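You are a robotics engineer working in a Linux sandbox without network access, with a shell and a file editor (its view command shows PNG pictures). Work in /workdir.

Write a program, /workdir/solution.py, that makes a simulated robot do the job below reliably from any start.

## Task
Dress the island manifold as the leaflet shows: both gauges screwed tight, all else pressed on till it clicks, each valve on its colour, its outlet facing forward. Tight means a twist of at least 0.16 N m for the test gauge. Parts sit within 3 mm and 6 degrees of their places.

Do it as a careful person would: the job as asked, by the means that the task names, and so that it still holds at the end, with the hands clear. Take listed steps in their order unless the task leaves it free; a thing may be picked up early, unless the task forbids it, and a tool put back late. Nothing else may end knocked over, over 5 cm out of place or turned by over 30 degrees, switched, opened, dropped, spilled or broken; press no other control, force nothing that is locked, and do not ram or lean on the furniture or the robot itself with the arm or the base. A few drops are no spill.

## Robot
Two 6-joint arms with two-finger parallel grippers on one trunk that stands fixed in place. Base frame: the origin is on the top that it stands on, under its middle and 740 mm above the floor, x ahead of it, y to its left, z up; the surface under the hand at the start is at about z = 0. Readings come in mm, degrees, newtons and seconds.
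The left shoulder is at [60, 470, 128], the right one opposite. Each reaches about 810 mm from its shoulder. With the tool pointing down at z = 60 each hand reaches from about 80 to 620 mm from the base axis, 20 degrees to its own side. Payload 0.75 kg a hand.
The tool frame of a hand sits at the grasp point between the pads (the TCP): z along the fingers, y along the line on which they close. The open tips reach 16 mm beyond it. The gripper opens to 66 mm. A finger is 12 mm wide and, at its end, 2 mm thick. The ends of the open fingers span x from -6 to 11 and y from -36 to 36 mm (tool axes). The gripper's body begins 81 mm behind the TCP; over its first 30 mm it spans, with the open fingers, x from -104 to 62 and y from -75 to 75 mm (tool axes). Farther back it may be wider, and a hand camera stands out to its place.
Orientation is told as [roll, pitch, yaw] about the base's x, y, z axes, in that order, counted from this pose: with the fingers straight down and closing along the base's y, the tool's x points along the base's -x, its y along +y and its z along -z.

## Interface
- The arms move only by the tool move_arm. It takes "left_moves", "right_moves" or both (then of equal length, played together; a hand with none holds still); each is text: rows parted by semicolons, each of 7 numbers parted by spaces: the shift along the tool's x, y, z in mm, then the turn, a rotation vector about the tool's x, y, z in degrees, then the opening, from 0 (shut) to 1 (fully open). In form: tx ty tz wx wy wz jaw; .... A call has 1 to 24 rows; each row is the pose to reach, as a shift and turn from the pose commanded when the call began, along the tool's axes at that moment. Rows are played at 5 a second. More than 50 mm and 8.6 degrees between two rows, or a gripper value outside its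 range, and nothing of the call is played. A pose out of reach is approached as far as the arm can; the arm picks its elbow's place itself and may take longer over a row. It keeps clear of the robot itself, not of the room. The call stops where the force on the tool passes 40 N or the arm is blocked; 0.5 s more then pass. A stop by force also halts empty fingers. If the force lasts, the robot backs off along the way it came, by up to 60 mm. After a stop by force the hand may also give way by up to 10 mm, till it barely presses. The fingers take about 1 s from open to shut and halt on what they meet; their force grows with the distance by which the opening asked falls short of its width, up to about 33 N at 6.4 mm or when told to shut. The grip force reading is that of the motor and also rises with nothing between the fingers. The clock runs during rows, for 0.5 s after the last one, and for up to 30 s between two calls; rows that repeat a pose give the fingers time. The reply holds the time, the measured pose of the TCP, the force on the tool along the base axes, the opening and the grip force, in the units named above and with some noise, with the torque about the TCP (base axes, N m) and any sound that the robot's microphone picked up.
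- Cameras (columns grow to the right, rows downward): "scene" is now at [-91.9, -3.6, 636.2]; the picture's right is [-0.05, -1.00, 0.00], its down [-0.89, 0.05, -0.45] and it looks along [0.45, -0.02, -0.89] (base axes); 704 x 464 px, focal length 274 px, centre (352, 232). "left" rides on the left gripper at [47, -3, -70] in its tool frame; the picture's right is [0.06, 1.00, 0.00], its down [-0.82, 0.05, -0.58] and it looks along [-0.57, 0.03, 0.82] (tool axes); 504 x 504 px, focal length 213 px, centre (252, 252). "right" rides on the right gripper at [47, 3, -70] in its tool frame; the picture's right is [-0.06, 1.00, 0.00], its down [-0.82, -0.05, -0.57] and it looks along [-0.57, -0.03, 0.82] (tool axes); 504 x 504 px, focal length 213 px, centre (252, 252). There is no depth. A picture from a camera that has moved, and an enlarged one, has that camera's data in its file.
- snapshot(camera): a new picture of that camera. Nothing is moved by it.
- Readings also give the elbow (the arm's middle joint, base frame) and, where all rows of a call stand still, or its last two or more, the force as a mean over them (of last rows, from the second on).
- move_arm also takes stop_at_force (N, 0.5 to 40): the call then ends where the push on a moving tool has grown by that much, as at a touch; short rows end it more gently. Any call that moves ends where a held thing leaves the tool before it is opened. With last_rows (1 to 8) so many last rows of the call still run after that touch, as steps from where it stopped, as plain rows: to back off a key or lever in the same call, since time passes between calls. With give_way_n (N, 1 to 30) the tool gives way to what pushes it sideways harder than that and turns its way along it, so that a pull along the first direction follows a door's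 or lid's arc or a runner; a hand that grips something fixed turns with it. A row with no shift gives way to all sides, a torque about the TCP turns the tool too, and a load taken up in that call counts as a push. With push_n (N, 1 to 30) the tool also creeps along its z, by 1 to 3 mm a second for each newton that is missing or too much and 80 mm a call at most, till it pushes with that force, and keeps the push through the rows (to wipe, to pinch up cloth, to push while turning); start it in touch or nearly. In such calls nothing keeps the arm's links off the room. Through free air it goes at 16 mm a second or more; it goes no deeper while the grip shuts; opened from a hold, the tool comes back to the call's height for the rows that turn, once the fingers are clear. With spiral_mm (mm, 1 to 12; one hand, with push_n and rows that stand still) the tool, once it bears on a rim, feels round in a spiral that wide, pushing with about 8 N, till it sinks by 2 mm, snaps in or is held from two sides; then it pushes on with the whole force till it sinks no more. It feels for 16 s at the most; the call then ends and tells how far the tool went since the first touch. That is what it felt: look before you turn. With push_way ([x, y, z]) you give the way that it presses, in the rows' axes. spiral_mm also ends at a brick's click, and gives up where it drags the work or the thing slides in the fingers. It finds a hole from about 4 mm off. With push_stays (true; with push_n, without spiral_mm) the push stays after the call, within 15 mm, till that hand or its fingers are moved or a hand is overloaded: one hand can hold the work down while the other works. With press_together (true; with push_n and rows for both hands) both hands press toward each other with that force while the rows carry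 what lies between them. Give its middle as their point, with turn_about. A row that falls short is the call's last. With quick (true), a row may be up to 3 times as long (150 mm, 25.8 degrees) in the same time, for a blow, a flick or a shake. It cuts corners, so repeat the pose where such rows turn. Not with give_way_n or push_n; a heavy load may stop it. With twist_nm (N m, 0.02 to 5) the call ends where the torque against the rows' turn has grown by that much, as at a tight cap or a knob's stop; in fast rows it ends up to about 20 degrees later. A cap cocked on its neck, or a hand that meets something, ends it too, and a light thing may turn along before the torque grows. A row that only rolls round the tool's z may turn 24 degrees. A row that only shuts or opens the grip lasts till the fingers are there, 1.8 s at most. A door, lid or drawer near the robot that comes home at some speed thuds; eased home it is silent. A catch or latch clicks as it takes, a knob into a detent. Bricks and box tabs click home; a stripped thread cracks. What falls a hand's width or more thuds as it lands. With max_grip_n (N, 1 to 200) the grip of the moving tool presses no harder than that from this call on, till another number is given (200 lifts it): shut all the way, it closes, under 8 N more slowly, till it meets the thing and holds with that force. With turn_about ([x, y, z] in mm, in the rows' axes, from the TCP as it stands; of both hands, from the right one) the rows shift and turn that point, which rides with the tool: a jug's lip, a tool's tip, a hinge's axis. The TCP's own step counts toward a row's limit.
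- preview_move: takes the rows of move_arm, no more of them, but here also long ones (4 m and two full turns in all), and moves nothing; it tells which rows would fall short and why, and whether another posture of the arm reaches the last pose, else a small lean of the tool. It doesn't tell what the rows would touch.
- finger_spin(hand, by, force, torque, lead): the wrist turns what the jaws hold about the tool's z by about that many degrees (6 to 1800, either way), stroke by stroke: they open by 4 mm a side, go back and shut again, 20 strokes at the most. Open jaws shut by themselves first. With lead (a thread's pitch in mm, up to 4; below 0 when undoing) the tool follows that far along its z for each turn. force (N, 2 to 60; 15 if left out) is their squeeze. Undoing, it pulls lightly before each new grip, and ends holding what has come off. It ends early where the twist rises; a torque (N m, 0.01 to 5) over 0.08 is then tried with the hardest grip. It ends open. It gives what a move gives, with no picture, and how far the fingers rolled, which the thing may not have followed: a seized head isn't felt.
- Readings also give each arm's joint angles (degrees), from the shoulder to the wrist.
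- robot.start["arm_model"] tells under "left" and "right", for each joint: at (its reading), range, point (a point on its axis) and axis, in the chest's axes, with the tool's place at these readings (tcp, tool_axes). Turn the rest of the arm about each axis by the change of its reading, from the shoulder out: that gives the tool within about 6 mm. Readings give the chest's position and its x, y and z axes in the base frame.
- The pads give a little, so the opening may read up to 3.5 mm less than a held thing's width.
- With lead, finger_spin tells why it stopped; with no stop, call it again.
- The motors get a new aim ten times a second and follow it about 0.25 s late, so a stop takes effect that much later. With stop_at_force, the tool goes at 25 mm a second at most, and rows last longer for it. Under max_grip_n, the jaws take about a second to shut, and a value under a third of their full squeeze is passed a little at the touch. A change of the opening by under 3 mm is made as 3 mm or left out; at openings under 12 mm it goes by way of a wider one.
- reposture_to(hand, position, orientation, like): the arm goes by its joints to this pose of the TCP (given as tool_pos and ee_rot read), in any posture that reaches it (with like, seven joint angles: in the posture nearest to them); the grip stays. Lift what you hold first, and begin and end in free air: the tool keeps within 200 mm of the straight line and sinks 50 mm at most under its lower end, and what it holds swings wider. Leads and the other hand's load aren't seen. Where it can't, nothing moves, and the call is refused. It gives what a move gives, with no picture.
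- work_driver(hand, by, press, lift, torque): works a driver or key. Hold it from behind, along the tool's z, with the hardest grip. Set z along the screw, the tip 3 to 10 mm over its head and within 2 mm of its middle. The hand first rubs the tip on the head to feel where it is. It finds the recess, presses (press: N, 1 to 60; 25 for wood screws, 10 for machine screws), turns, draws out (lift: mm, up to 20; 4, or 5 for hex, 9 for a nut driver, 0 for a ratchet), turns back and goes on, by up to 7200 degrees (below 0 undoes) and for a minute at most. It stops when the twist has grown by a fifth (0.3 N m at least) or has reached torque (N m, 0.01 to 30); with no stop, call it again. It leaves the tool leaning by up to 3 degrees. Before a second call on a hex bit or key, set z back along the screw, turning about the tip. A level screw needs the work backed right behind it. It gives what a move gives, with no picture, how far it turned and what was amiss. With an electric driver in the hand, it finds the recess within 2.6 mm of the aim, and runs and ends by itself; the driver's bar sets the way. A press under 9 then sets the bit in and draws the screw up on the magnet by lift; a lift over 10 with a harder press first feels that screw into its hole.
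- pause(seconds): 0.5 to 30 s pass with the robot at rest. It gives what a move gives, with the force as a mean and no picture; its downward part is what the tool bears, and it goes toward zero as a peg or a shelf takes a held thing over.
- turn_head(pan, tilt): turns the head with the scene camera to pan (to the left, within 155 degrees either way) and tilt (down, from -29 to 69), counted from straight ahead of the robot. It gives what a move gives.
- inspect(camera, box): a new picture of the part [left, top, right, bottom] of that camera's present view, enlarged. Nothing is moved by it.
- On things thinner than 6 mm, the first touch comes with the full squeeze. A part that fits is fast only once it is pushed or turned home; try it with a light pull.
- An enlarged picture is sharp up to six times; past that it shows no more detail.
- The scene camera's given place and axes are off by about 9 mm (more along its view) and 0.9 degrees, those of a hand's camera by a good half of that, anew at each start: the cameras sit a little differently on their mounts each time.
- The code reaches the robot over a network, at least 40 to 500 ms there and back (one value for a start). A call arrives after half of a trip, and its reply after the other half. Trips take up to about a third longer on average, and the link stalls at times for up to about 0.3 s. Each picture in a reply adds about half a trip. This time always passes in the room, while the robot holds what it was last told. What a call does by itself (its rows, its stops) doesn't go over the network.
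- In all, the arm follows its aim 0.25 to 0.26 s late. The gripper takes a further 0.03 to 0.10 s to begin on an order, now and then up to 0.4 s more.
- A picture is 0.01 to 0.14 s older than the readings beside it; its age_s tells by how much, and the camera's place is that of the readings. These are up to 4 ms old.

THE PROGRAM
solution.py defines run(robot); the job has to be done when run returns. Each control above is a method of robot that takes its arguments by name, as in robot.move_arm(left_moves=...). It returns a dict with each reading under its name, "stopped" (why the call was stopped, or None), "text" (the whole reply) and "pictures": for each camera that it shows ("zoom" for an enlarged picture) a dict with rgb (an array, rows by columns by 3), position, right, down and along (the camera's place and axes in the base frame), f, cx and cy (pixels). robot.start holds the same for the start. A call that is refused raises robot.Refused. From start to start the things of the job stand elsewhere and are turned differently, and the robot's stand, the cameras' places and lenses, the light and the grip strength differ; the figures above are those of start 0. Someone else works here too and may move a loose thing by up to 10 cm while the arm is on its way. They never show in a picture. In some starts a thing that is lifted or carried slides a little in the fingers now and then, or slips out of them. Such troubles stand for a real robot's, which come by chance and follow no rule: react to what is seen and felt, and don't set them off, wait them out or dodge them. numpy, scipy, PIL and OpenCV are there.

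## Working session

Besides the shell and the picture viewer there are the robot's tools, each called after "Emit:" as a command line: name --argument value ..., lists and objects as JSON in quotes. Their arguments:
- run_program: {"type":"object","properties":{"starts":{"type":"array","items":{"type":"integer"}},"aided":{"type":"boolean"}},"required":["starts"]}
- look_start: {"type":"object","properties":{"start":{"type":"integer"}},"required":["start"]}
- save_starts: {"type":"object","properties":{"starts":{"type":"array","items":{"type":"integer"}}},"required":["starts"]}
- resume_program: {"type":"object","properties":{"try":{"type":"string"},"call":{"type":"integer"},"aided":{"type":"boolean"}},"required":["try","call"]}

Start 0 reads:
time: 0.0
left_tool_pos: [344.9, 288.6, 249.9]
left_ee_rot: [0.5, 0.7, -0.1]
left_force: [0.1, 0.0, 0.4]
left_wrist_torque: [-0.02, 0.05, 0.02]
left_finger_gap: 66.0
left_gripper_force: 0.1
left_joint angles: [32.5, -3.5, 0.0, 90.0, 0.0, 94.4, 32.3]
left_elbow: [94.9, 448.1, 431.0]
right_tool_pos: [345.2, -73.5, 247.5]
right_ee_rot: [-0.9, 0.6, 0.3]
right_force: [-1.2, 0.1, -0.4]
right_wrist_torque: [0.02, -0.03, -0.01]
right_finger_gap: 66.0
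right_gripper_force: 0.1
right_joint angles: [54.3, 31.5, 0.0, 40.2, 0.0, 109.4, 53.9]
right_elbow: [180.9, -302.0, 353.1]
chest position: [-0.3, 0.3, 128.1]
chest axes: [[1.0, 0.0, 0.0], [0.0, 1.0, 0.0], [0.0, 0.0, 1.0]]
head pan, tilt: [-3.0, 63.5]
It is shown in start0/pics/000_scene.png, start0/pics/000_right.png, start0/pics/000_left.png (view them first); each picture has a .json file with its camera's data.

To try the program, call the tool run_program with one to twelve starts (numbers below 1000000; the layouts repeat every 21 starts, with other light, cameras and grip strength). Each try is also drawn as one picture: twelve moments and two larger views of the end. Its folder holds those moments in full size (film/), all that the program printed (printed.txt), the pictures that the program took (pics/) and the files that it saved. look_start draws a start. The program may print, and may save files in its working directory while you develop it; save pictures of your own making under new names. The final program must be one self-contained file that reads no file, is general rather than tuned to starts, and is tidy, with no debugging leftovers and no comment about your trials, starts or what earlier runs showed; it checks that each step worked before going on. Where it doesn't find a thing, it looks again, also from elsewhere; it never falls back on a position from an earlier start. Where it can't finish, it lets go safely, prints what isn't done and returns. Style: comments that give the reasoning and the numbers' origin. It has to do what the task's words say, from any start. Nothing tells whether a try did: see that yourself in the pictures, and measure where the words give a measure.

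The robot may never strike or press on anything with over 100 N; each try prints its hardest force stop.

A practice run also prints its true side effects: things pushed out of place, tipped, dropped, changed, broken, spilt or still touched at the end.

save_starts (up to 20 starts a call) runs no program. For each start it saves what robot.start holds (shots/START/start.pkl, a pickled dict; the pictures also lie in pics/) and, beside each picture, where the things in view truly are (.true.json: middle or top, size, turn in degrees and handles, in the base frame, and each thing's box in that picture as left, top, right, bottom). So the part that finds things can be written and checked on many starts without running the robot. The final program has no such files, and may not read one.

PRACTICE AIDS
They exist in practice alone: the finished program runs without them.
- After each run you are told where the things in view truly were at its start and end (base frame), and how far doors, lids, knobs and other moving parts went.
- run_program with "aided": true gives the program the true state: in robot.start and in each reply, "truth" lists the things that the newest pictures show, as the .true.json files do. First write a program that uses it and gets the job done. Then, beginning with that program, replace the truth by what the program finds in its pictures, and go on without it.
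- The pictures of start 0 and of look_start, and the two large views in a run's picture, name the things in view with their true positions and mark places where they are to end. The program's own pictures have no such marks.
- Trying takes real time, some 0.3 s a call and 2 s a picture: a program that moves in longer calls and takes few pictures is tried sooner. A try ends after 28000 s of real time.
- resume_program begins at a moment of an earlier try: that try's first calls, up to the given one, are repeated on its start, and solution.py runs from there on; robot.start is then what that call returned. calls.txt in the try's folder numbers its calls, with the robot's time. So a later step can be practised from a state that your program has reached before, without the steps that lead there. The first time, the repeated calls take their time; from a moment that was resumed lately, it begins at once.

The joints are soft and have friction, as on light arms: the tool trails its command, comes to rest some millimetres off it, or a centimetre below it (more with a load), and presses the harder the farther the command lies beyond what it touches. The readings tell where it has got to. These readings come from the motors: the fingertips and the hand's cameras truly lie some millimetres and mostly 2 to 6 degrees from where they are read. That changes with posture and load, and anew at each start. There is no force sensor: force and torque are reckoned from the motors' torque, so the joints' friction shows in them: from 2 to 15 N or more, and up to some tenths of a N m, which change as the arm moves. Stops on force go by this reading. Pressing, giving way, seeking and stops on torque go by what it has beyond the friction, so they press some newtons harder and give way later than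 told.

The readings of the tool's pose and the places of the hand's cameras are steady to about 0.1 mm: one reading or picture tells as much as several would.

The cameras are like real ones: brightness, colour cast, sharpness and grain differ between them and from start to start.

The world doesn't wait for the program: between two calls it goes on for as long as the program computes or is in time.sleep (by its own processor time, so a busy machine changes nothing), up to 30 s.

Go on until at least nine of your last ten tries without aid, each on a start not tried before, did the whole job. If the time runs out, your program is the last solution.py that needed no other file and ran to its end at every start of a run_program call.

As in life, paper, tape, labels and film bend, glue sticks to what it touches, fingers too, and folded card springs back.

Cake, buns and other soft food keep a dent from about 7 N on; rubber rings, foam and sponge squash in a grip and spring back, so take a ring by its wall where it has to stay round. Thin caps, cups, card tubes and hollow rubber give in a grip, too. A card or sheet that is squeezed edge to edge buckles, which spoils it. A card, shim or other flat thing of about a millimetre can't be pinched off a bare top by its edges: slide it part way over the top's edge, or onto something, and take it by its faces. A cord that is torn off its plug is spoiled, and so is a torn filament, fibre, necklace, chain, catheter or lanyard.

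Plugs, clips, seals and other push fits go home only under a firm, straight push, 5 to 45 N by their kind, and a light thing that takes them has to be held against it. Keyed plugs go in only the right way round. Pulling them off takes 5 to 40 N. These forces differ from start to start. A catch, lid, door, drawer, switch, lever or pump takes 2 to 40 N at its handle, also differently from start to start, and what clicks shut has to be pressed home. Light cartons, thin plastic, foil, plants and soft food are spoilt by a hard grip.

```bash
cd /workdir; ls -laR . | head -50; cat start0/pics/*.json; nproc; free -g; python3 -V; pip list 2>/dev/null
```

```text
.:
total 16
drwxr-xr-x  4 agent agent 4096 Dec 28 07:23 .
drwxr-xr-x 22 root  root  4096 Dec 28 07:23 ..
drwxr-xr-x  2 agent agent 4096 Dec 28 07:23 pics
drwxr-xr-x  3 agent agent 4096 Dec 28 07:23 start0

./pics:
total 8
drwxr-xr-x 2 agent agent 4096 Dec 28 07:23 .
drwxr-xr-x 4 agent agent 4096 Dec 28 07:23 ..

./start0:
total 12
drwxr-xr-x 3 agent agent 4096 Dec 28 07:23 .
drwxr-xr-x 4 agent agent 4096 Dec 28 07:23 ..
drwxr-xr-x 2 agent agent 4096 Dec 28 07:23 pics

./start0/pics:
total 1248
drwxr-xr-x 2 agent agent   4096 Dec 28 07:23 .
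drwxr-xr-x 3 agent agent   4096 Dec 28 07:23 ..
-rw-r--r-- 1 agent agent    191 Jan  1  1970 000_left.json
-rw-r--r-- 1 agent agent 340637 Jan  1  1970 000_left.png
-rw-r--r-- 1 agent agent    197 Jan  1  1970 000_right.json
-rw-r--r-- 1 agent agent 374145 Jan  1  1970 000_right.png
-rw-r--r-- 1 agent agent    194 Jan  1  1970 000_scene.json
-rw-r--r-- 1 agent agent 535176 Jan  1  1970 000_scene.png
{"position": [298.8, 285.4, 320.2], "right": [-0.058, 0.9983, 0.01], "down": [0.8232, 0.0421, 0.5663], "along": [0.5649, 0.041, -0.8241], "f": 212.9, "cx": 252.0, "cy": 252.0, "age_s": 0.034}{"position": [298.5, -69.0, 317.3], "right": [0.0546, 0.9984, -0.0146], "down": [0.8229, -0.0366, 0.5671], "along": [0.5656, -0.0429, -0.8235], "f": 212.9, "cx": 252.0, "cy": 252.0, "age_s": 0.036}{"position": [-91.9, -3.6, 636.2], "right": [-0.0525, -0.9986, 0.0], "down": [-0.8936, 0.047, -0.4464], "along": [0.4458, -0.0234, -0.8948], "f": 274.2, "cx": 352.0, "cy": 232.0, "age_s": 0.034}2
               total        used        free      shared  buff/cache   available
Mem:               3           0           3           0           0           3
Swap:              0           0           0
Python 3.13.15
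```

View /workdir/start0/pics/000_scene.png

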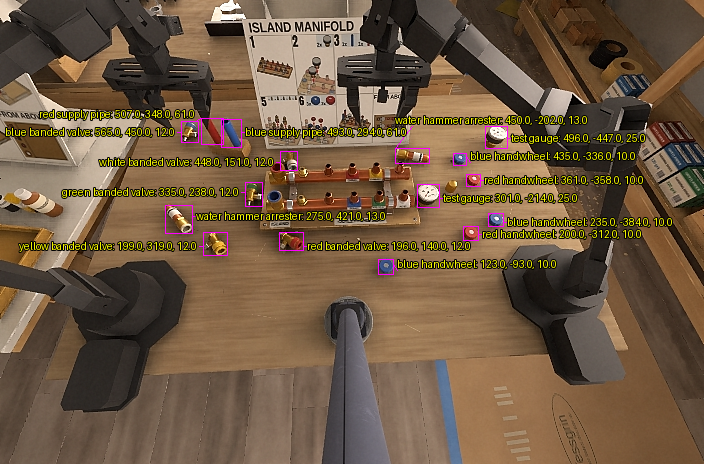

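View /workdir/start0/pics/000_right.png

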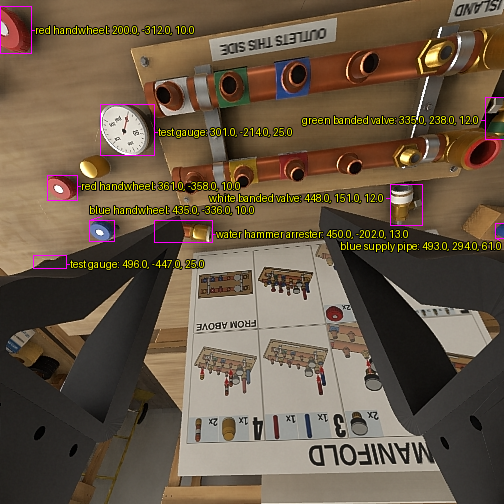

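View /workdir/start0/pics/000_left.png

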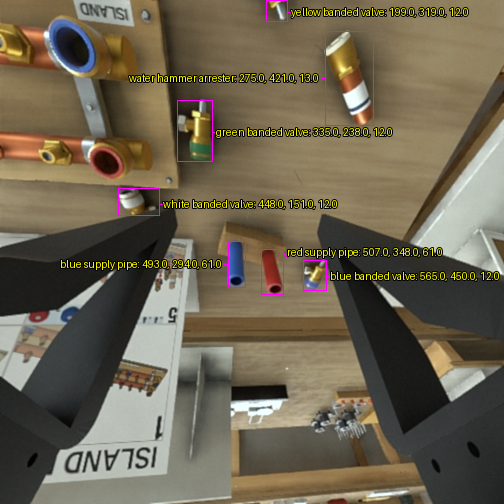

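Emit:
save_starts --starts '[0,1,2,3,4,5,6,7,8,9,10,11,12,13,14,15,16,17,18,19]'

```text
shots/0: start.pkl, pics/000_scene.true.json, pics/000_right.true.json, pics/000_left.true.json
shots/1: start.pkl, pics/000_scene.true.json, pics/000_right.true.json, pics/000_left.true.json
shots/2: start.pkl, pics/000_scene.true.json, pics/000_right.true.json, pics/000_left.true.json
shots/3: start.pkl, pics/000_scene.true.json, pics/000_right.true.json, pics/000_left.true.json
shots/4: start.pkl, pics/000_scene.true.json, pics/000_right.true.json, pics/000_left.true.json
shots/5: start.pkl, pics/000_scene.true.json, pics/000_right.true.json, pics/000_left.true.json
shots/6: start.pkl, pics/000_scene.true.json, pics/000_right.true.json, pics/000_left.true.json
shots/7: start.pkl, pics/000_scene.true.json, pics/000_right.true.json, pics/000_left.true.json
shots/8: start.pkl, pics/000_scene.true.json, pics/000_right.true.json, pics/000_left.true.json
shots/9: start.pkl, pics/000_scene.true.json, pics/000_right.true.json, pics/000_left.true.json
shots/10: start.pkl, pics/000_scene.true.json, pics/000_right.true.json, pics/000_left.true.json
shots/11: start.pkl, pics/000_scene.true.json, pics/000_right.true.json, pics/000_left.true.json
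shots/12: start.pkl, pics/000_scene.true.json, pics/000_right.true.json, pics/000_left.true.json
shots/13: start.pkl, pics/000_scene.true.json, pics/000_right.true.json, pics/000_left.true.json
shots/14: start.pkl, pics/000_scene.true.json, pics/000_right.true.json, pics/000_left.true.json
shots/15: start.pkl, pics/000_scene.true.json, pics/000_right.true.json, pics/000_left.true.json
shots/16: start.pkl, pics/000_scene.true.json, pics/000_right.true.json, pics/000_left.true.json
shots/17: start.pkl, pics/000_scene.true.json, pics/000_right.true.json, pics/000_left.true.json
shots/18: start.pkl, pics/000_scene.true.json, pics/000_right.true.json, pics/000_left.true.json
shots/19: start.pkl, pics/000_scene.true.json, pics/000_right.true.json, pics/000_left.true.json
```

Emit:
look_start --start 1

```text
time: 0.0
left_tool_pos: [368.6, 355.7, 250.0]
left_ee_rot: [0.4, 0.8, -0.1]
left_force: [-0.5, -1.0, 0.4]
left_wrist_torque: [-0.01, -0.01, -0.01]
left_finger_gap: 66.0
left_gripper_force: 0.1
left_joint angles: [20.4, -5.1, 0.0, 91.8, -0.1, 94.2, 20.2]
left_elbow: [91.1, 459.1, 431.9]
right_tool_pos: [300.6, -469.9, 325.1]
right_ee_rot: [0.0, 0.7, -0.1]
right_force: [0.3, -0.3, 1.1]
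right_wrist_torque: [0.05, 0.01, 0.0]
right_finger_gap: 66.0
right_gripper_force: 0.1
right_joint angles: [0.1, -19.1, 0.0, 90.9, 0.0, 109.0, 0.1]
right_elbow: [17.9, -469.9, 430.9]
chest position: [-0.1, -0.0, 127.9]
chest axes: [[1.0, 0.0, 0.0], [0.0, 1.0, 0.0], [0.0, 0.0, 1.0]]
head pan, tilt: [-6.4, 59.1]
pictures: runs/002_start1/pics/000_scene.png, runs/002_start1/pics/000_right.png, runs/002_start1/pics/000_left.png
```

View /workdir/runs/002_start1/pics/000_scene.png

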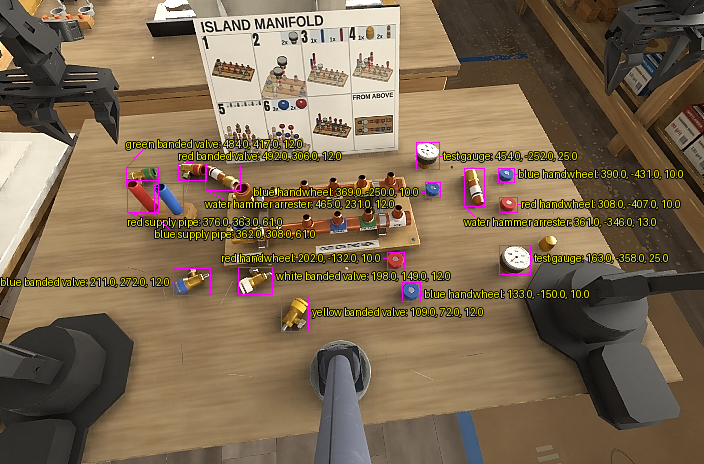

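```bash
cd /workdir; cat > solution.py <<'EOF'
import numpy as np
from PIL import Image
def run(robot):
    boxes = [[190,0,410,165],[200,25,300,100],[295,20,400,100],[205,90,305,160],[300,85,400,160],[215,165,425,280],[120,150,260,230],[160,255,330,340],[400,130,570,310]]
    for i,b in enumerate(boxes):
        r = robot.inspect(camera="scene", box=b)
        print(r.keys(), r['text'])
        p = r['pictures']['zoom']
        print({k:(v.shape if k=='rgb' else v) for k,v in p.items()})
    print([a for a in dir(robot)])
EOF
```

```text
(no output)
```

Emit:
run_program --starts '[1]' --aided true

```text
start 1: the program ran to its end; ended at 3 s after 9 calls; force stops 0; side effects: none; picture: runs/003_start1/film.png
truly, at the start (base frame, mm): red banded valve middle [492.0, 306.0, 12.0], turned 138.0 degrees; red handwheel middle [308.0, -407.0, 10.0], turned 106.0 degrees; yellow banded valve middle [109.0, 72.0, 12.0], turned -152.0 degrees; red handwheel middle [202.0, -132.0, 10.0], turned -115.0 degrees; blue banded valve middle [211.0, 272.0, 12.0], turned -1.0 degrees; blue handwheel middle [390.0, -431.0, 10.0], turned 19.0 degrees; green banded valve middle [484.0, 417.0, 12.0], turned 165.0 degrees; blue handwheel middle [133.0, -150.0, 10.0], turned 148.0 degrees; white banded valve middle [198.0, 149.0, 12.0], turned 0.0 degrees; blue handwheel middle [369.0, -250.0, 10.0], turned -172.0 degrees; test gauge middle [163.0, -358.0, 25.0], turned -107.0 degrees; water hammer arrester middle [465.0, 231.0, 12.0], turned -36.0 degrees; red supply pipe middle [376.0, 363.0, 61.0], turned -104.0 degrees; test gauge middle [454.0, -252.0, 25.0], turned -157.0 degrees; water hammer arrester middle [361.0, -346.0, 13.0], turned 178.0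 degrees; blue supply pipe middle [362.0, 308.0, 61.0], turned -104.0 degrees
truly, at the end (base frame, mm): red banded valve middle [492.0, 306.0, 12.0], turned 138.0 degrees; red handwheel middle [308.0, -407.0, 10.0], turned 106.0 degrees; yellow banded valve middle [109.0, 72.0, 12.0], turned -152.0 degrees; red handwheel middle [202.0, -132.0, 10.0], turned -115.0 degrees; blue banded valve middle [211.0, 272.0, 12.0], turned -1.0 degrees; blue handwheel middle [390.0, -431.0, 10.0], turned 19.0 degrees; green banded valve middle [484.0, 417.0, 12.0], turned 165.0 degrees; blue handwheel middle [133.0, -150.0, 10.0], turned 148.0 degrees; white banded valve middle [198.0, 149.0, 12.0], turned 0.0 degrees; blue handwheel middle [369.0, -250.0, 10.0], turned -172.0 degrees; test gauge middle [163.0, -358.0, 25.0], turned -107.0 degrees; water hammer arrester middle [465.0, 231.0, 12.0], turned -36.0 degrees; red supply pipe middle [376.0, 363.0, 61.0], turned -104.0 degrees; test gauge middle [454.0, -252.0, 25.0], turned -157.0 degrees; water hammer arrester middle [361.0, -346.0, 13.0], turned 178.0 degrees; blue supply pipe middle [362.0, 308.0, 61.0], turned -104.0 degrees
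3, 'age_s': 0.017, 'rgb': (464, 704, 3)}
dict_keys(['stopped', 'text', '6.19 times; it has an f, cx and cy of its own', 'truth', 'pictures']) 6.19 times; it has an f, cx and cy of its own
{'position': array([-86.2,  -8.3, 641.7]), 'right': array([-0.1114, -0.9938,  0.    ]), 'down': array([-0.8525,  0.0956, -0.5139]), 'along': array([ 0.5107, -0.0573, -0.8579]), 'f': 2180.9, 'cx': 364.4, 'cy': 909.4, 'age_s': 0.02, 'rgb': (464, 704, 3)}
dict_keys(['stopped', 'text', '3.35 times; it has an f, cx and cy of its own', 'truth', 'pictures']) 3.35 times; it has an f, cx and cy of its own
{'position': array([-86.2,  -8.3, 641.7]), 'right': array([-0.1114, -0.9938,  0.    ]), 'down': array([-0.8525,  0.0956, -0.5139]), 'along': array([ 0.5107, -0.0573, -0.8579]), 'f': 1181.8, 'cx': 459.3, 'cy': 263.8, 'age_s': 0.047, 'rgb': (464, 704, 3)}
dict_keys(['stopped', 'text', '5.03 times; it has an f, cx and cy of its own', 'truth', 'pictures']) 5.03 times; it has an f, cx and cy of its own
{'position': array([-86.2,  -8.3, 641.7]), 'right': array([-0.1114, -0.9938,  0.    ]), 'down': array([-0.8525,  0.0956, -0.5139]), 'along': array([ 0.5107, -0.0573, -0.8579]), 'f': 1772.7, 'cx': 1166.6, 'cy': 443.2, 'age_s': 0.023, 'rgb': (464, 704, 3)}
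dict_keys(['stopped', 'text', '4.14 times; it has an f, cx and cy of its own', 'truth', 'pictures']) 4.14 times; it has an f, cx and cy of its own
{'position': array([-86.2,  -8.3, 641.7]), 'right': array([-0.1114, -0.9938,  0.    ]), 'down': array([-0.8525,  0.0956, -0.5139]), 'along': array([ 0.5107, -0.0573, -0.8579]), 'f': 1459.9, 'cx': 795.1, 'cy': -39.2, 'age_s': 0.033, 'rgb': (464, 704, 3)}
dict_keys(['stopped', 'text', '2.58 times; it has an f, cx and cy of its own', 'truth', 'pictures']) 2.58 times; it has an f, cx and cy of its own
{'position': array([-86.2,  -8.3, 641.7]), 'right': array([-0.1114, -0.9938,  0.    ]), 'down': array([-0.8525,  0.0956, -0.5139]), 'along': array([ 0.5107, -0.0573, -0.8579]), 'f': 908.7, 'cx': 9.2, 'cy': 262.9, 'age_s': 0.036, 'rgb': (464, 704, 3)}
['Refused', '__class__', '__delattr__', '__dict__', '__dir__', '__doc__', '__eq__', '__firstlineno__', '__format__', '__ge__', '__getattr__', '__getattribute__', '__getstate__', '__gt__', '__hash__', '__init__', '__init_subclass__', '__le__', '__lt__', '__module__', '__ne__', '__new__', '__reduce__', '__reduce_ex__', '__repr__', '__setattr__', '__sizeof__', '__static_attributes__', '__str__', '__subclasshook__', '__weakref__', '_answer', '_n', 'start']
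```

```bash
cd /workdir; ls -R runs/003_start1; cat runs/003_start1/calls.txt; python3 -c "
from PIL import Image
import glob
fs=sorted(glob.glob('runs/003_start1/pics/*zoom.png'))
print(fs)
ims=[Image.open(f) for f in fs]
W=Image.new('RGB',(1408,928))
for i,im in enumerate(ims[1:5]): W.paste(im,((i%2)*704,(i//2)*464))
W.save('pics/leaf.png')
W=Image.new('RGB',(1408,928))
for i,im in enumerate(ims[5:9]): W.paste(im,((i%2)*704,(i//2)*464))
W.save('pics/parts.png')
"
```

```text
runs/003_start1:
calls.txt
film
film.png
pics
printed.txt
solution.py

runs/003_start1/film:
00_0s.png
01_0s.png
02_0s.png
03_0s.png
04_0s.png
05_0s.png
06_3s.png
07_3s.png
08_3s.png
09_3s.png
10_3s.png
11_3s.png

runs/003_start1/pics:
000_left.json
000_left.png
000_right.json
000_right.png
000_scene.json
000_scene.png
001_zoom.json
001_zoom.png
002_zoom.json
002_zoom.png
003_zoom.json
003_zoom.png
004_zoom.json
004_zoom.png
005_zoom.json
005_zoom.png
006_zoom.json
006_zoom.png
007_zoom.json
007_zoom.png
008_zoom.json
008_zoom.png
009_zoom.json
009_zoom.png
1 0.2 s inspect
2 0.5 s inspect
3 0.9 s inspect
4 1.2 s inspect
5 1.6 s inspect
6 2.0 s inspect
7 2.4 s inspect
8 2.8 s inspect
9 3.2 s inspect
['runs/003_start1/pics/001_zoom.png', 'runs/003_start1/pics/002_zoom.png', 'runs/003_start1/pics/003_zoom.png', 'runs/003_start1/pics/004_zoom.png', 'runs/003_start1/pics/005_zoom.png', 'runs/003_start1/pics/006_zoom.png', 'runs/003_start1/pics/007_zoom.png', 'runs/003_start1/pics/008_zoom.png', 'runs/003_start1/pics/009_zoom.png']
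```

View /workdir/pics/leaf.png

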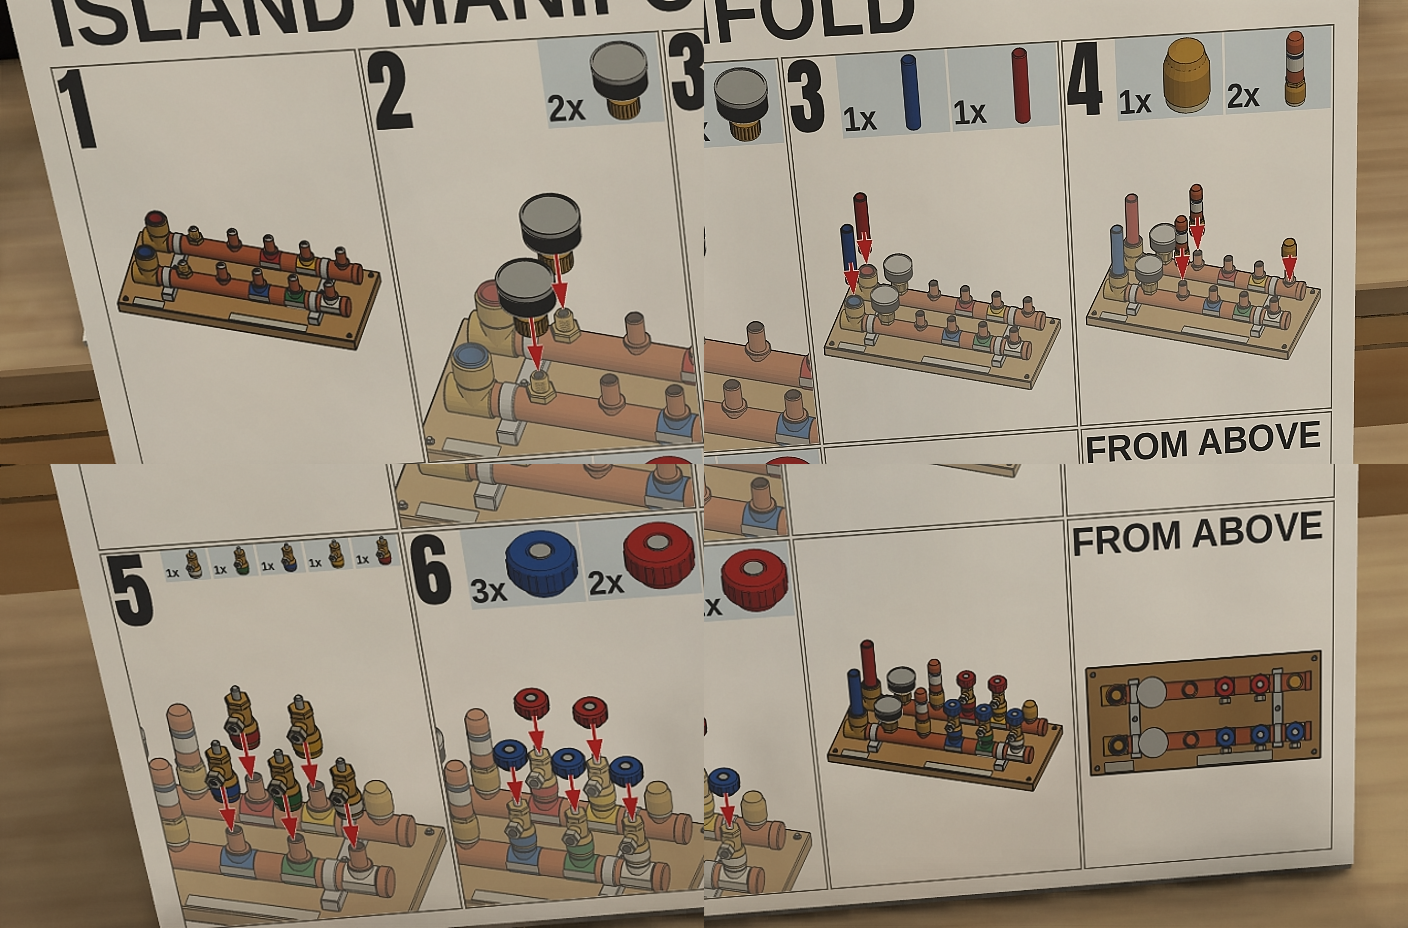

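View /workdir/pics/parts.png

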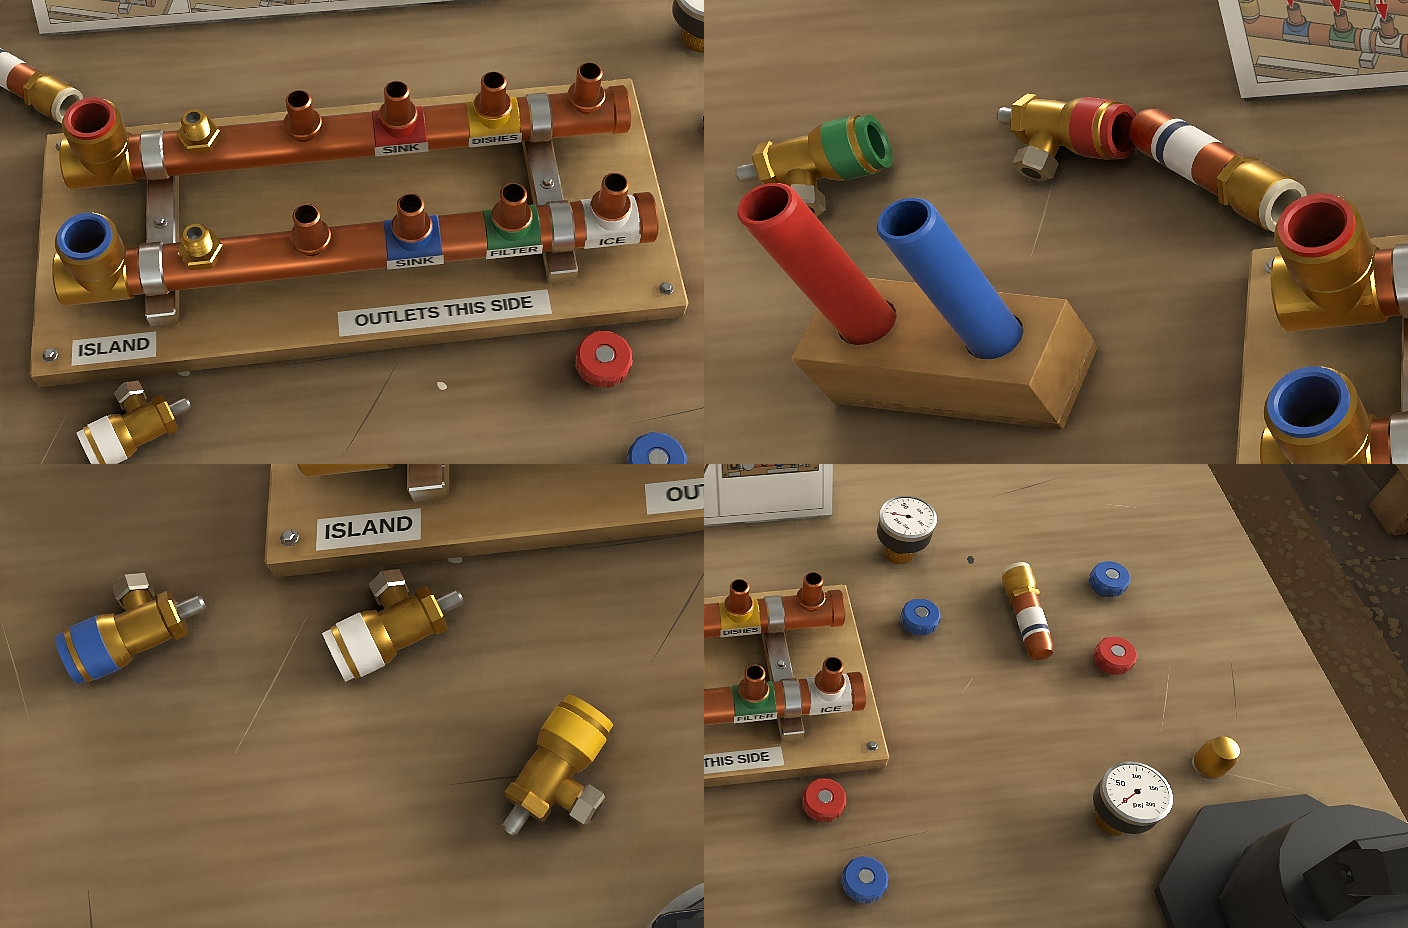

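View /workdir/runs/003_start1/film.png

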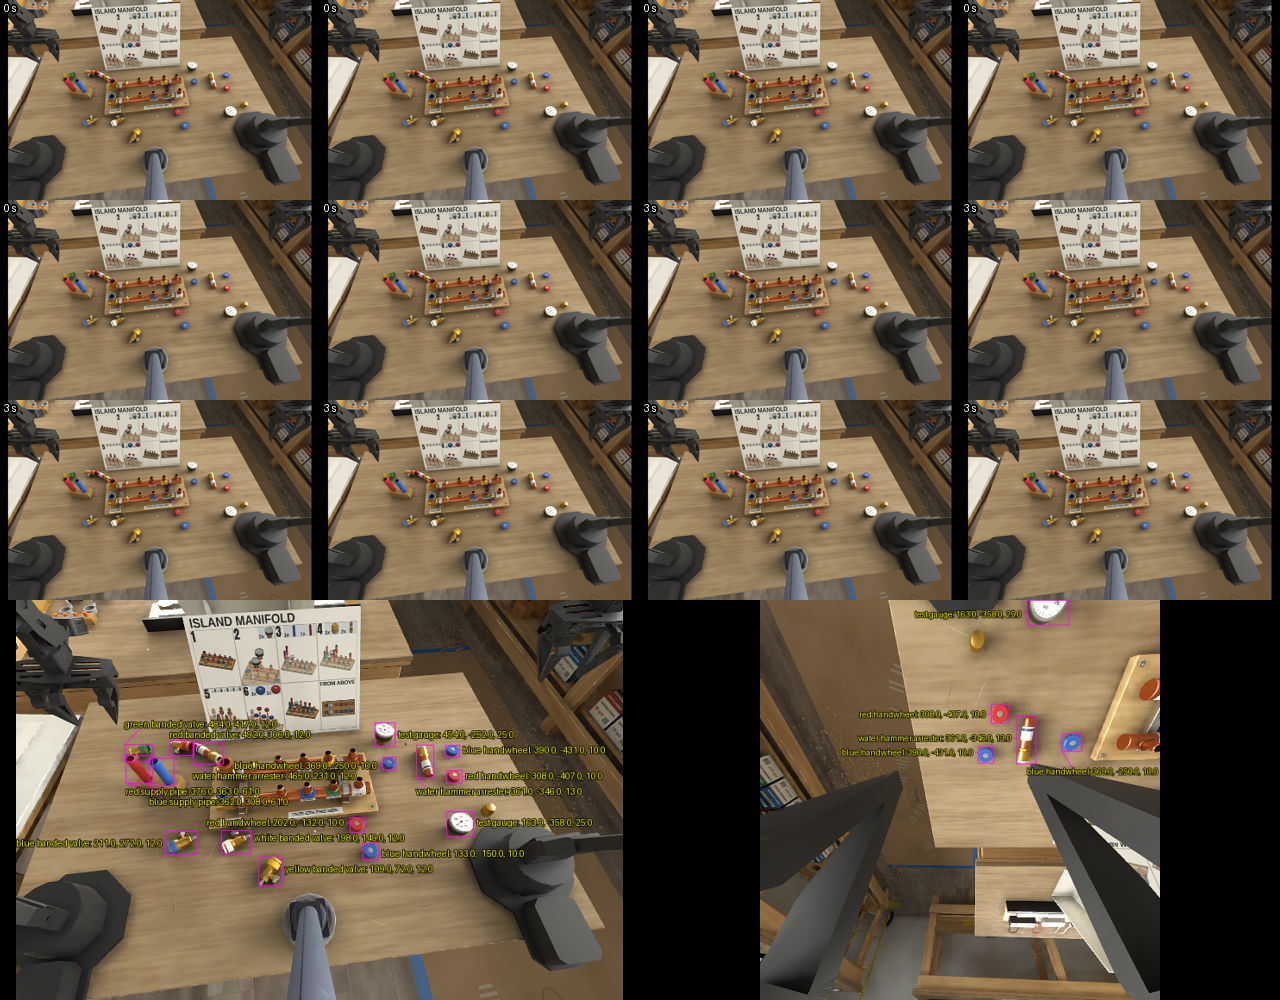

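```bash
cd /workdir; python3 -c "
from PIL import Image, ImageDraw
for g in range(4):
    W=Image.new('RGB',(1408,464*3))
    for i in range(6):
        s=g*6+i
        if s>19: break
        im=Image.open(f'shots/{s}/pics/000_scene.png').convert('RGB')
        ImageDraw.Draw(im).text((5,5),str(s),fill='yellow')
        W.paste(im,((i%2)*704,(i//2)*464))
    W.save(f'pics/lay{g}.png')
"
```

```text
(no output)
```

View /workdir/pics/lay0.png

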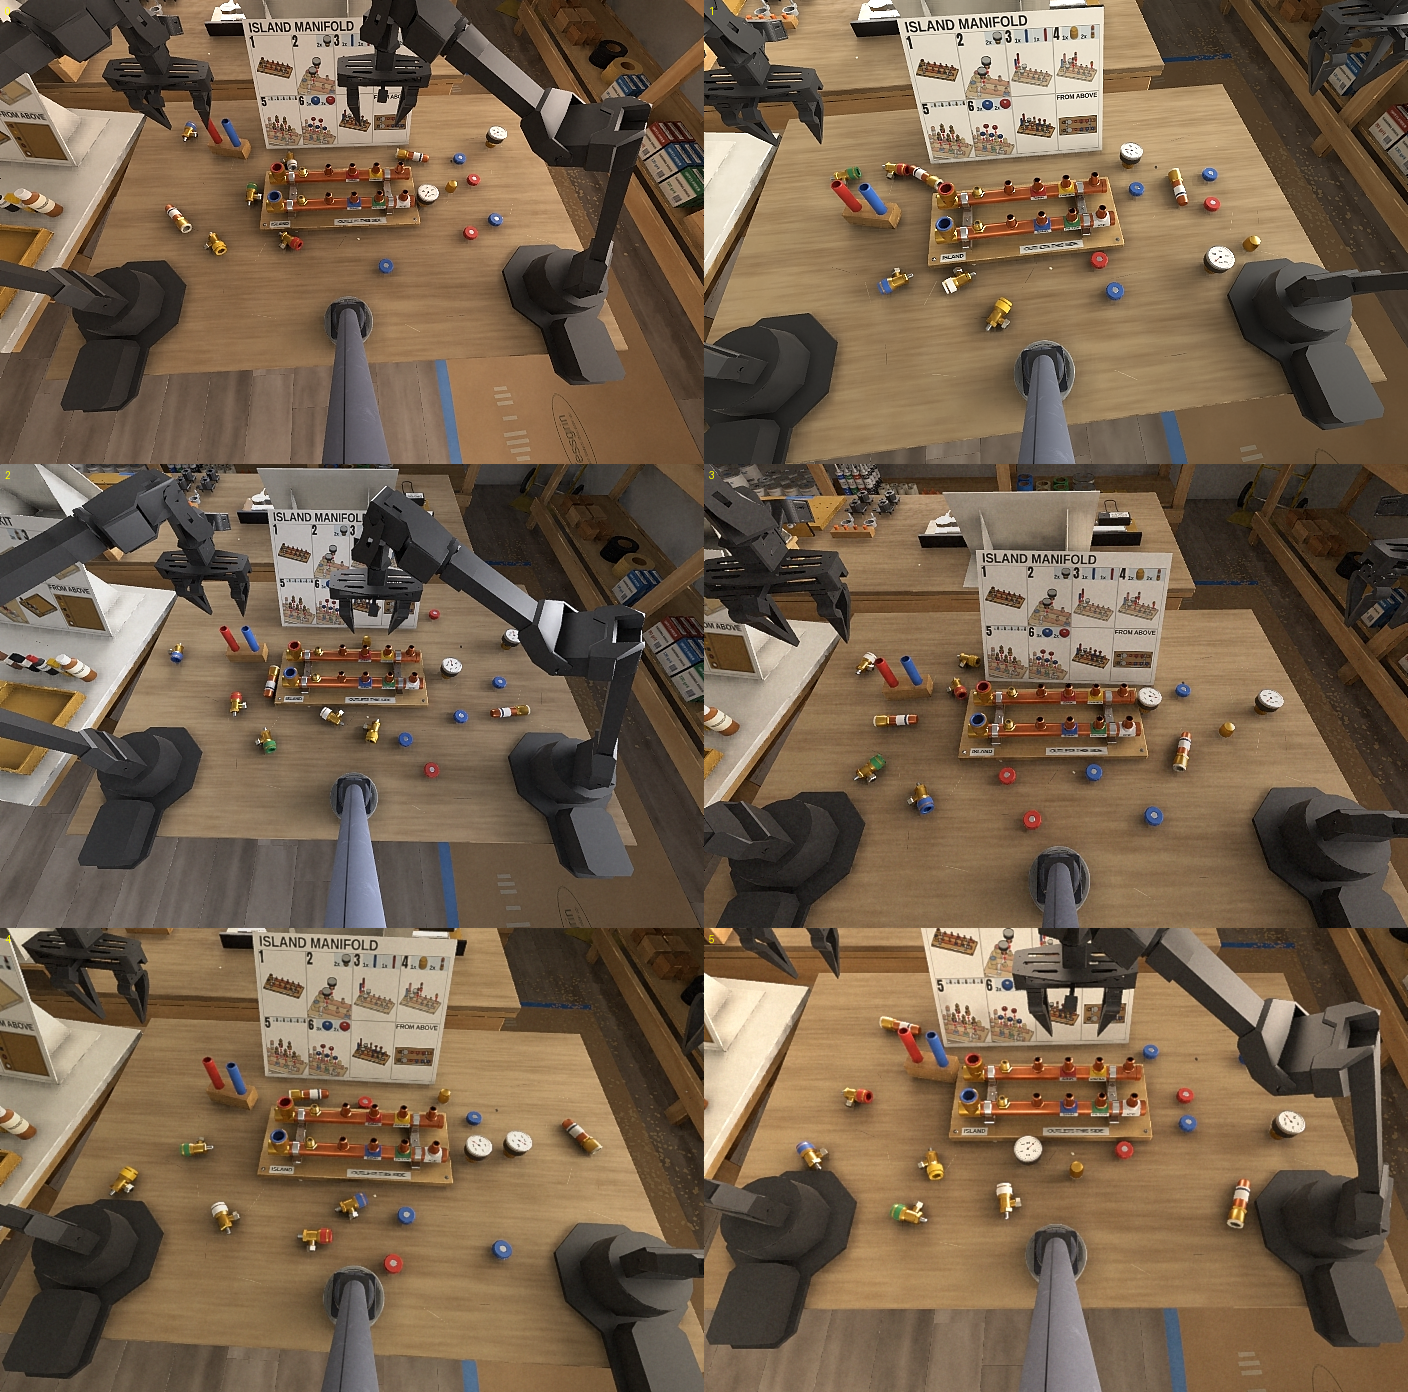

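View /workdir/pics/lay1.png

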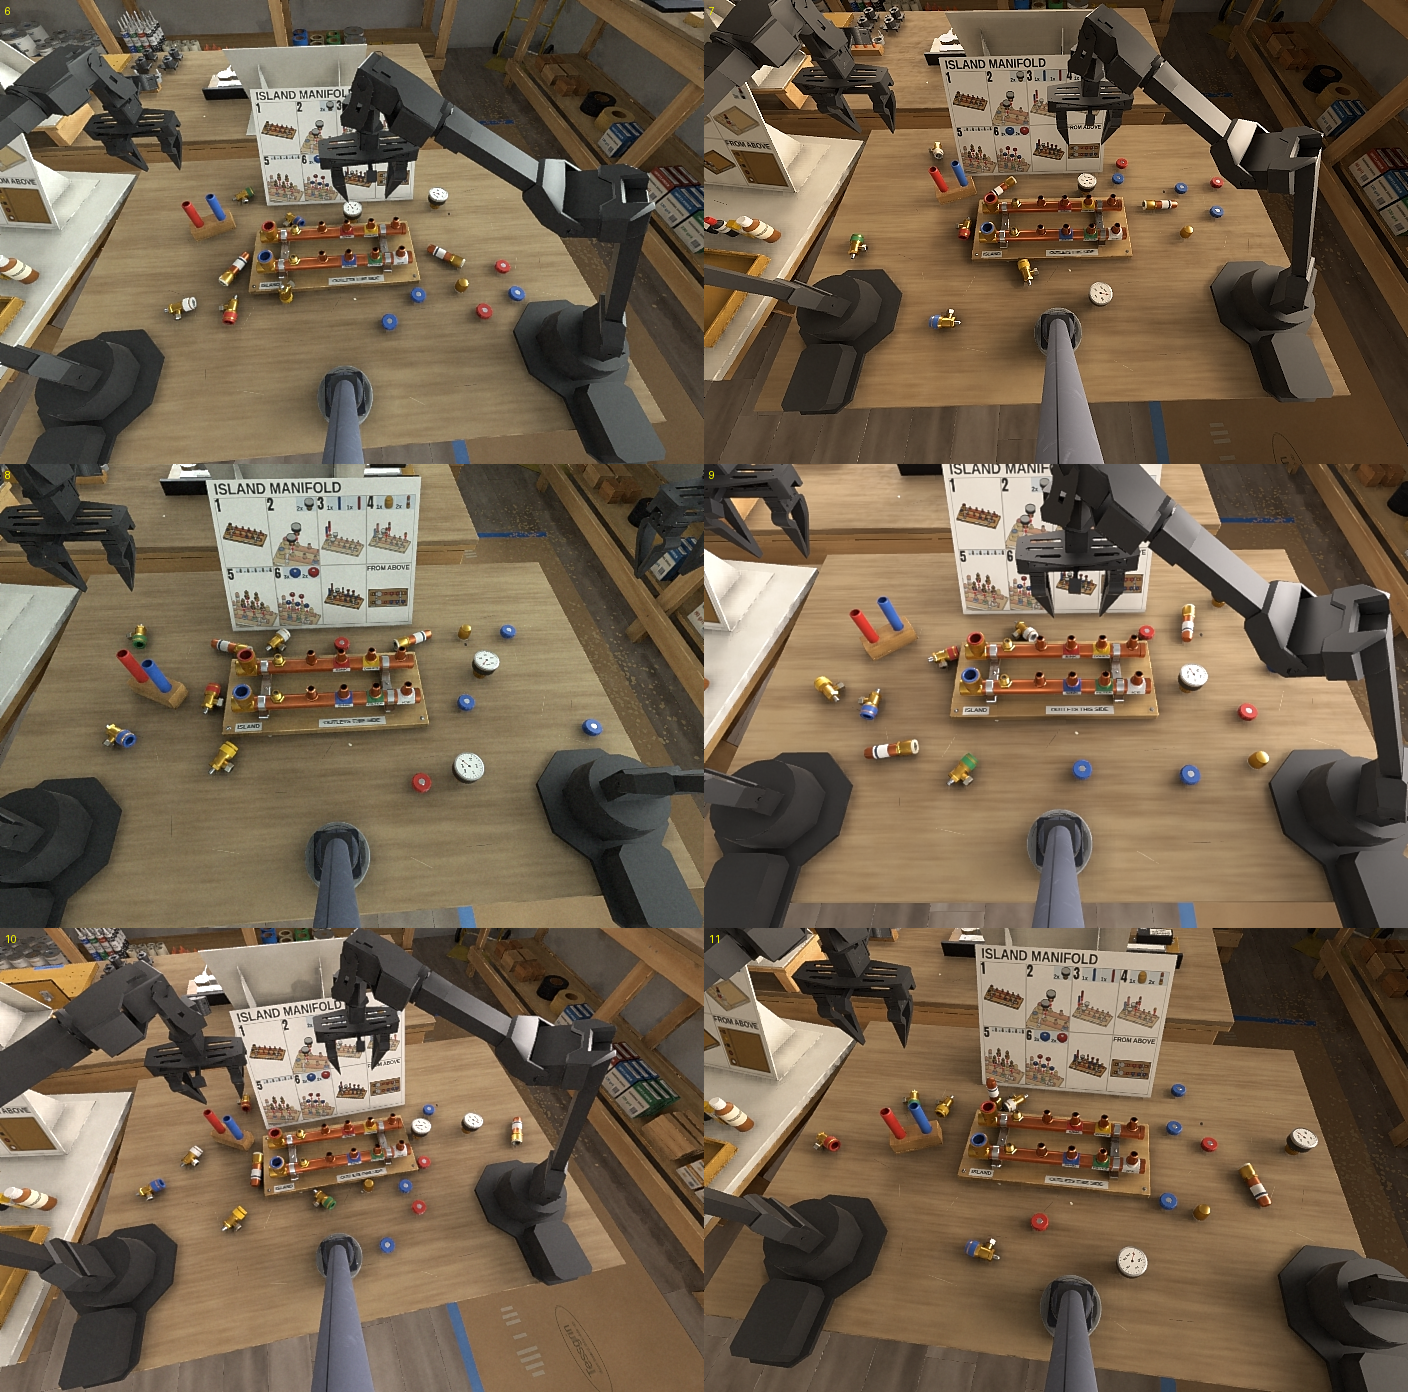

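View /workdir/pics/lay2.png

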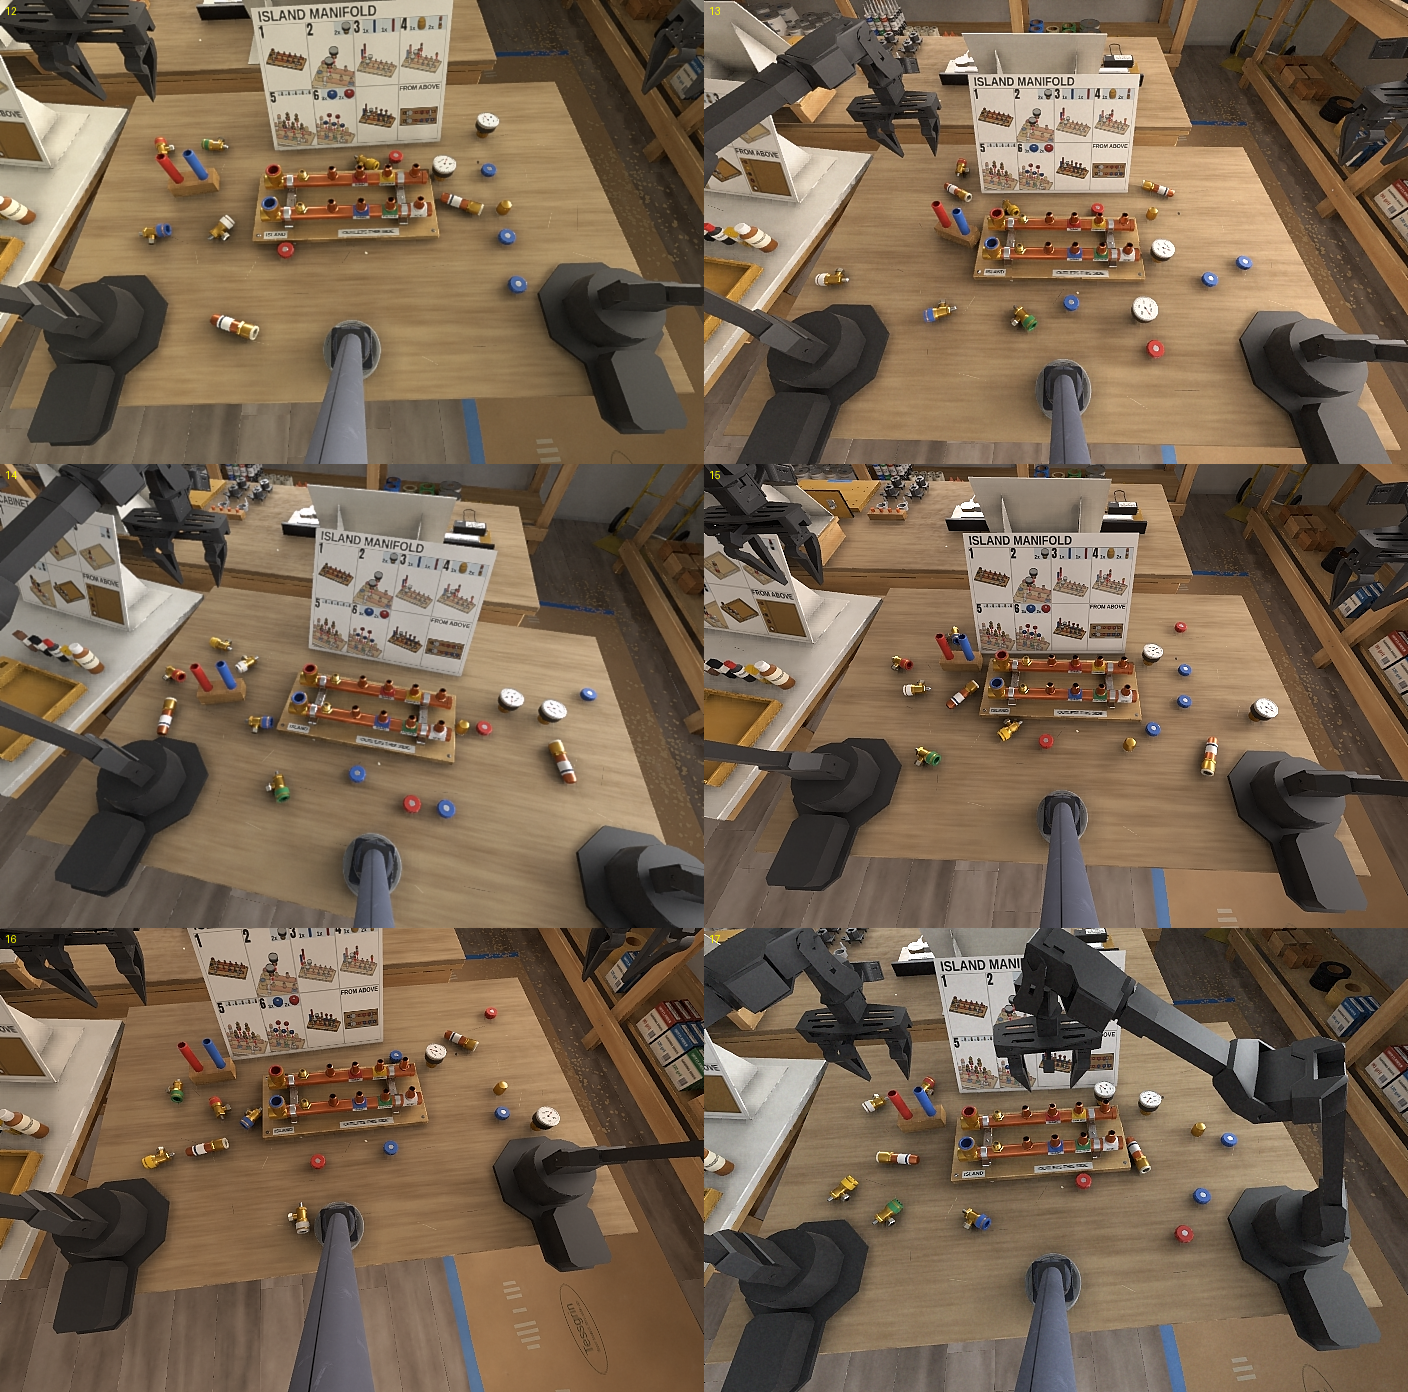

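```bash
cd /workdir; cat > solution.py <<'EOF'
import numpy as np, time
from PIL import Image
def show(tag, r, t0):
    print('==', tag, 'real %.2f'%(time.time()-t0), list(r.get('pictures',{}).keys()), [k for k in r if k not in ('truth',)])
    print(r['text'])
def run(robot):
    print(robot.start['truth'] if 'truth' in robot.start else None)
    t0=time.time(); r=robot.move_arm(right_moves="0 0 20 0 0 0 1; 0 0 40 0 0 0 1; 0 0 60 0 0 0 1"); show('move',r,t0)
    t0=time.time(); p=r['pictures']; print(type(p), {k:type(v) for k,v in p.items()}); print(time.time()-t0)
    t0=time.time(); r=robot.pause(seconds=1); show('pause',r,t0)
    t0=time.time(); r=robot.snapshot(camera='right'); show('snap',r,t0)
    t0=time.time(); r=robot.inspect(camera='right', box=[100,100,300,300]); show('insp',r,t0)
    print({k:(v.shape if k=='rgb' else v) for k,v in r['pictures']['zoom'].items()})
    t0=time.time(); r=robot.inspect(camera='right', box=[100,100,400,200]); show('insp',r,t0)
    print({k:(v.shape if k=='rgb' else v) for k,v in r['pictures']['zoom'].items()})
    t0=time.time(); r=robot.preview_move(right_moves="0 0 20 0 0 0 1; 0 300 40 0 0 0 1; -800 0 60 0 0 0 1"); show('prev',r,t0)
    t0=time.time(); r=robot.reposture_to(hand='right',position=[300,-100,220],orientation=[0,0,0]); show('rep',r,t0)
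    t0=time.time(); r=robot.move_arm(right_moves="0 0 0 0 0 0 0; 0 0 0 0 0 0 0"); show('move',r,t0)
    t0=time.time(); r=robot.move_arm(right_moves=";".join(f"0 0 0 0 0 {8*i} 0.5" for i in range(1,11))); show('move',r,t0)
    t0=time.time(); r=robot.turn_head(pan=0,tilt=60); show('head',r,t0)
    t0=time.time(); r=robot.finger_spin(hand='right',by=90,force=15,lead=1); show('spin',r,t0)
    t0=time.time(); r=robot.move_arm(right_moves="0 0 0 0 0 0 1; 0 0 0 0 0 0 1"); show('move',r,t0)
    print(r.get('truth'))
EOF
```

```text
(no output)
```

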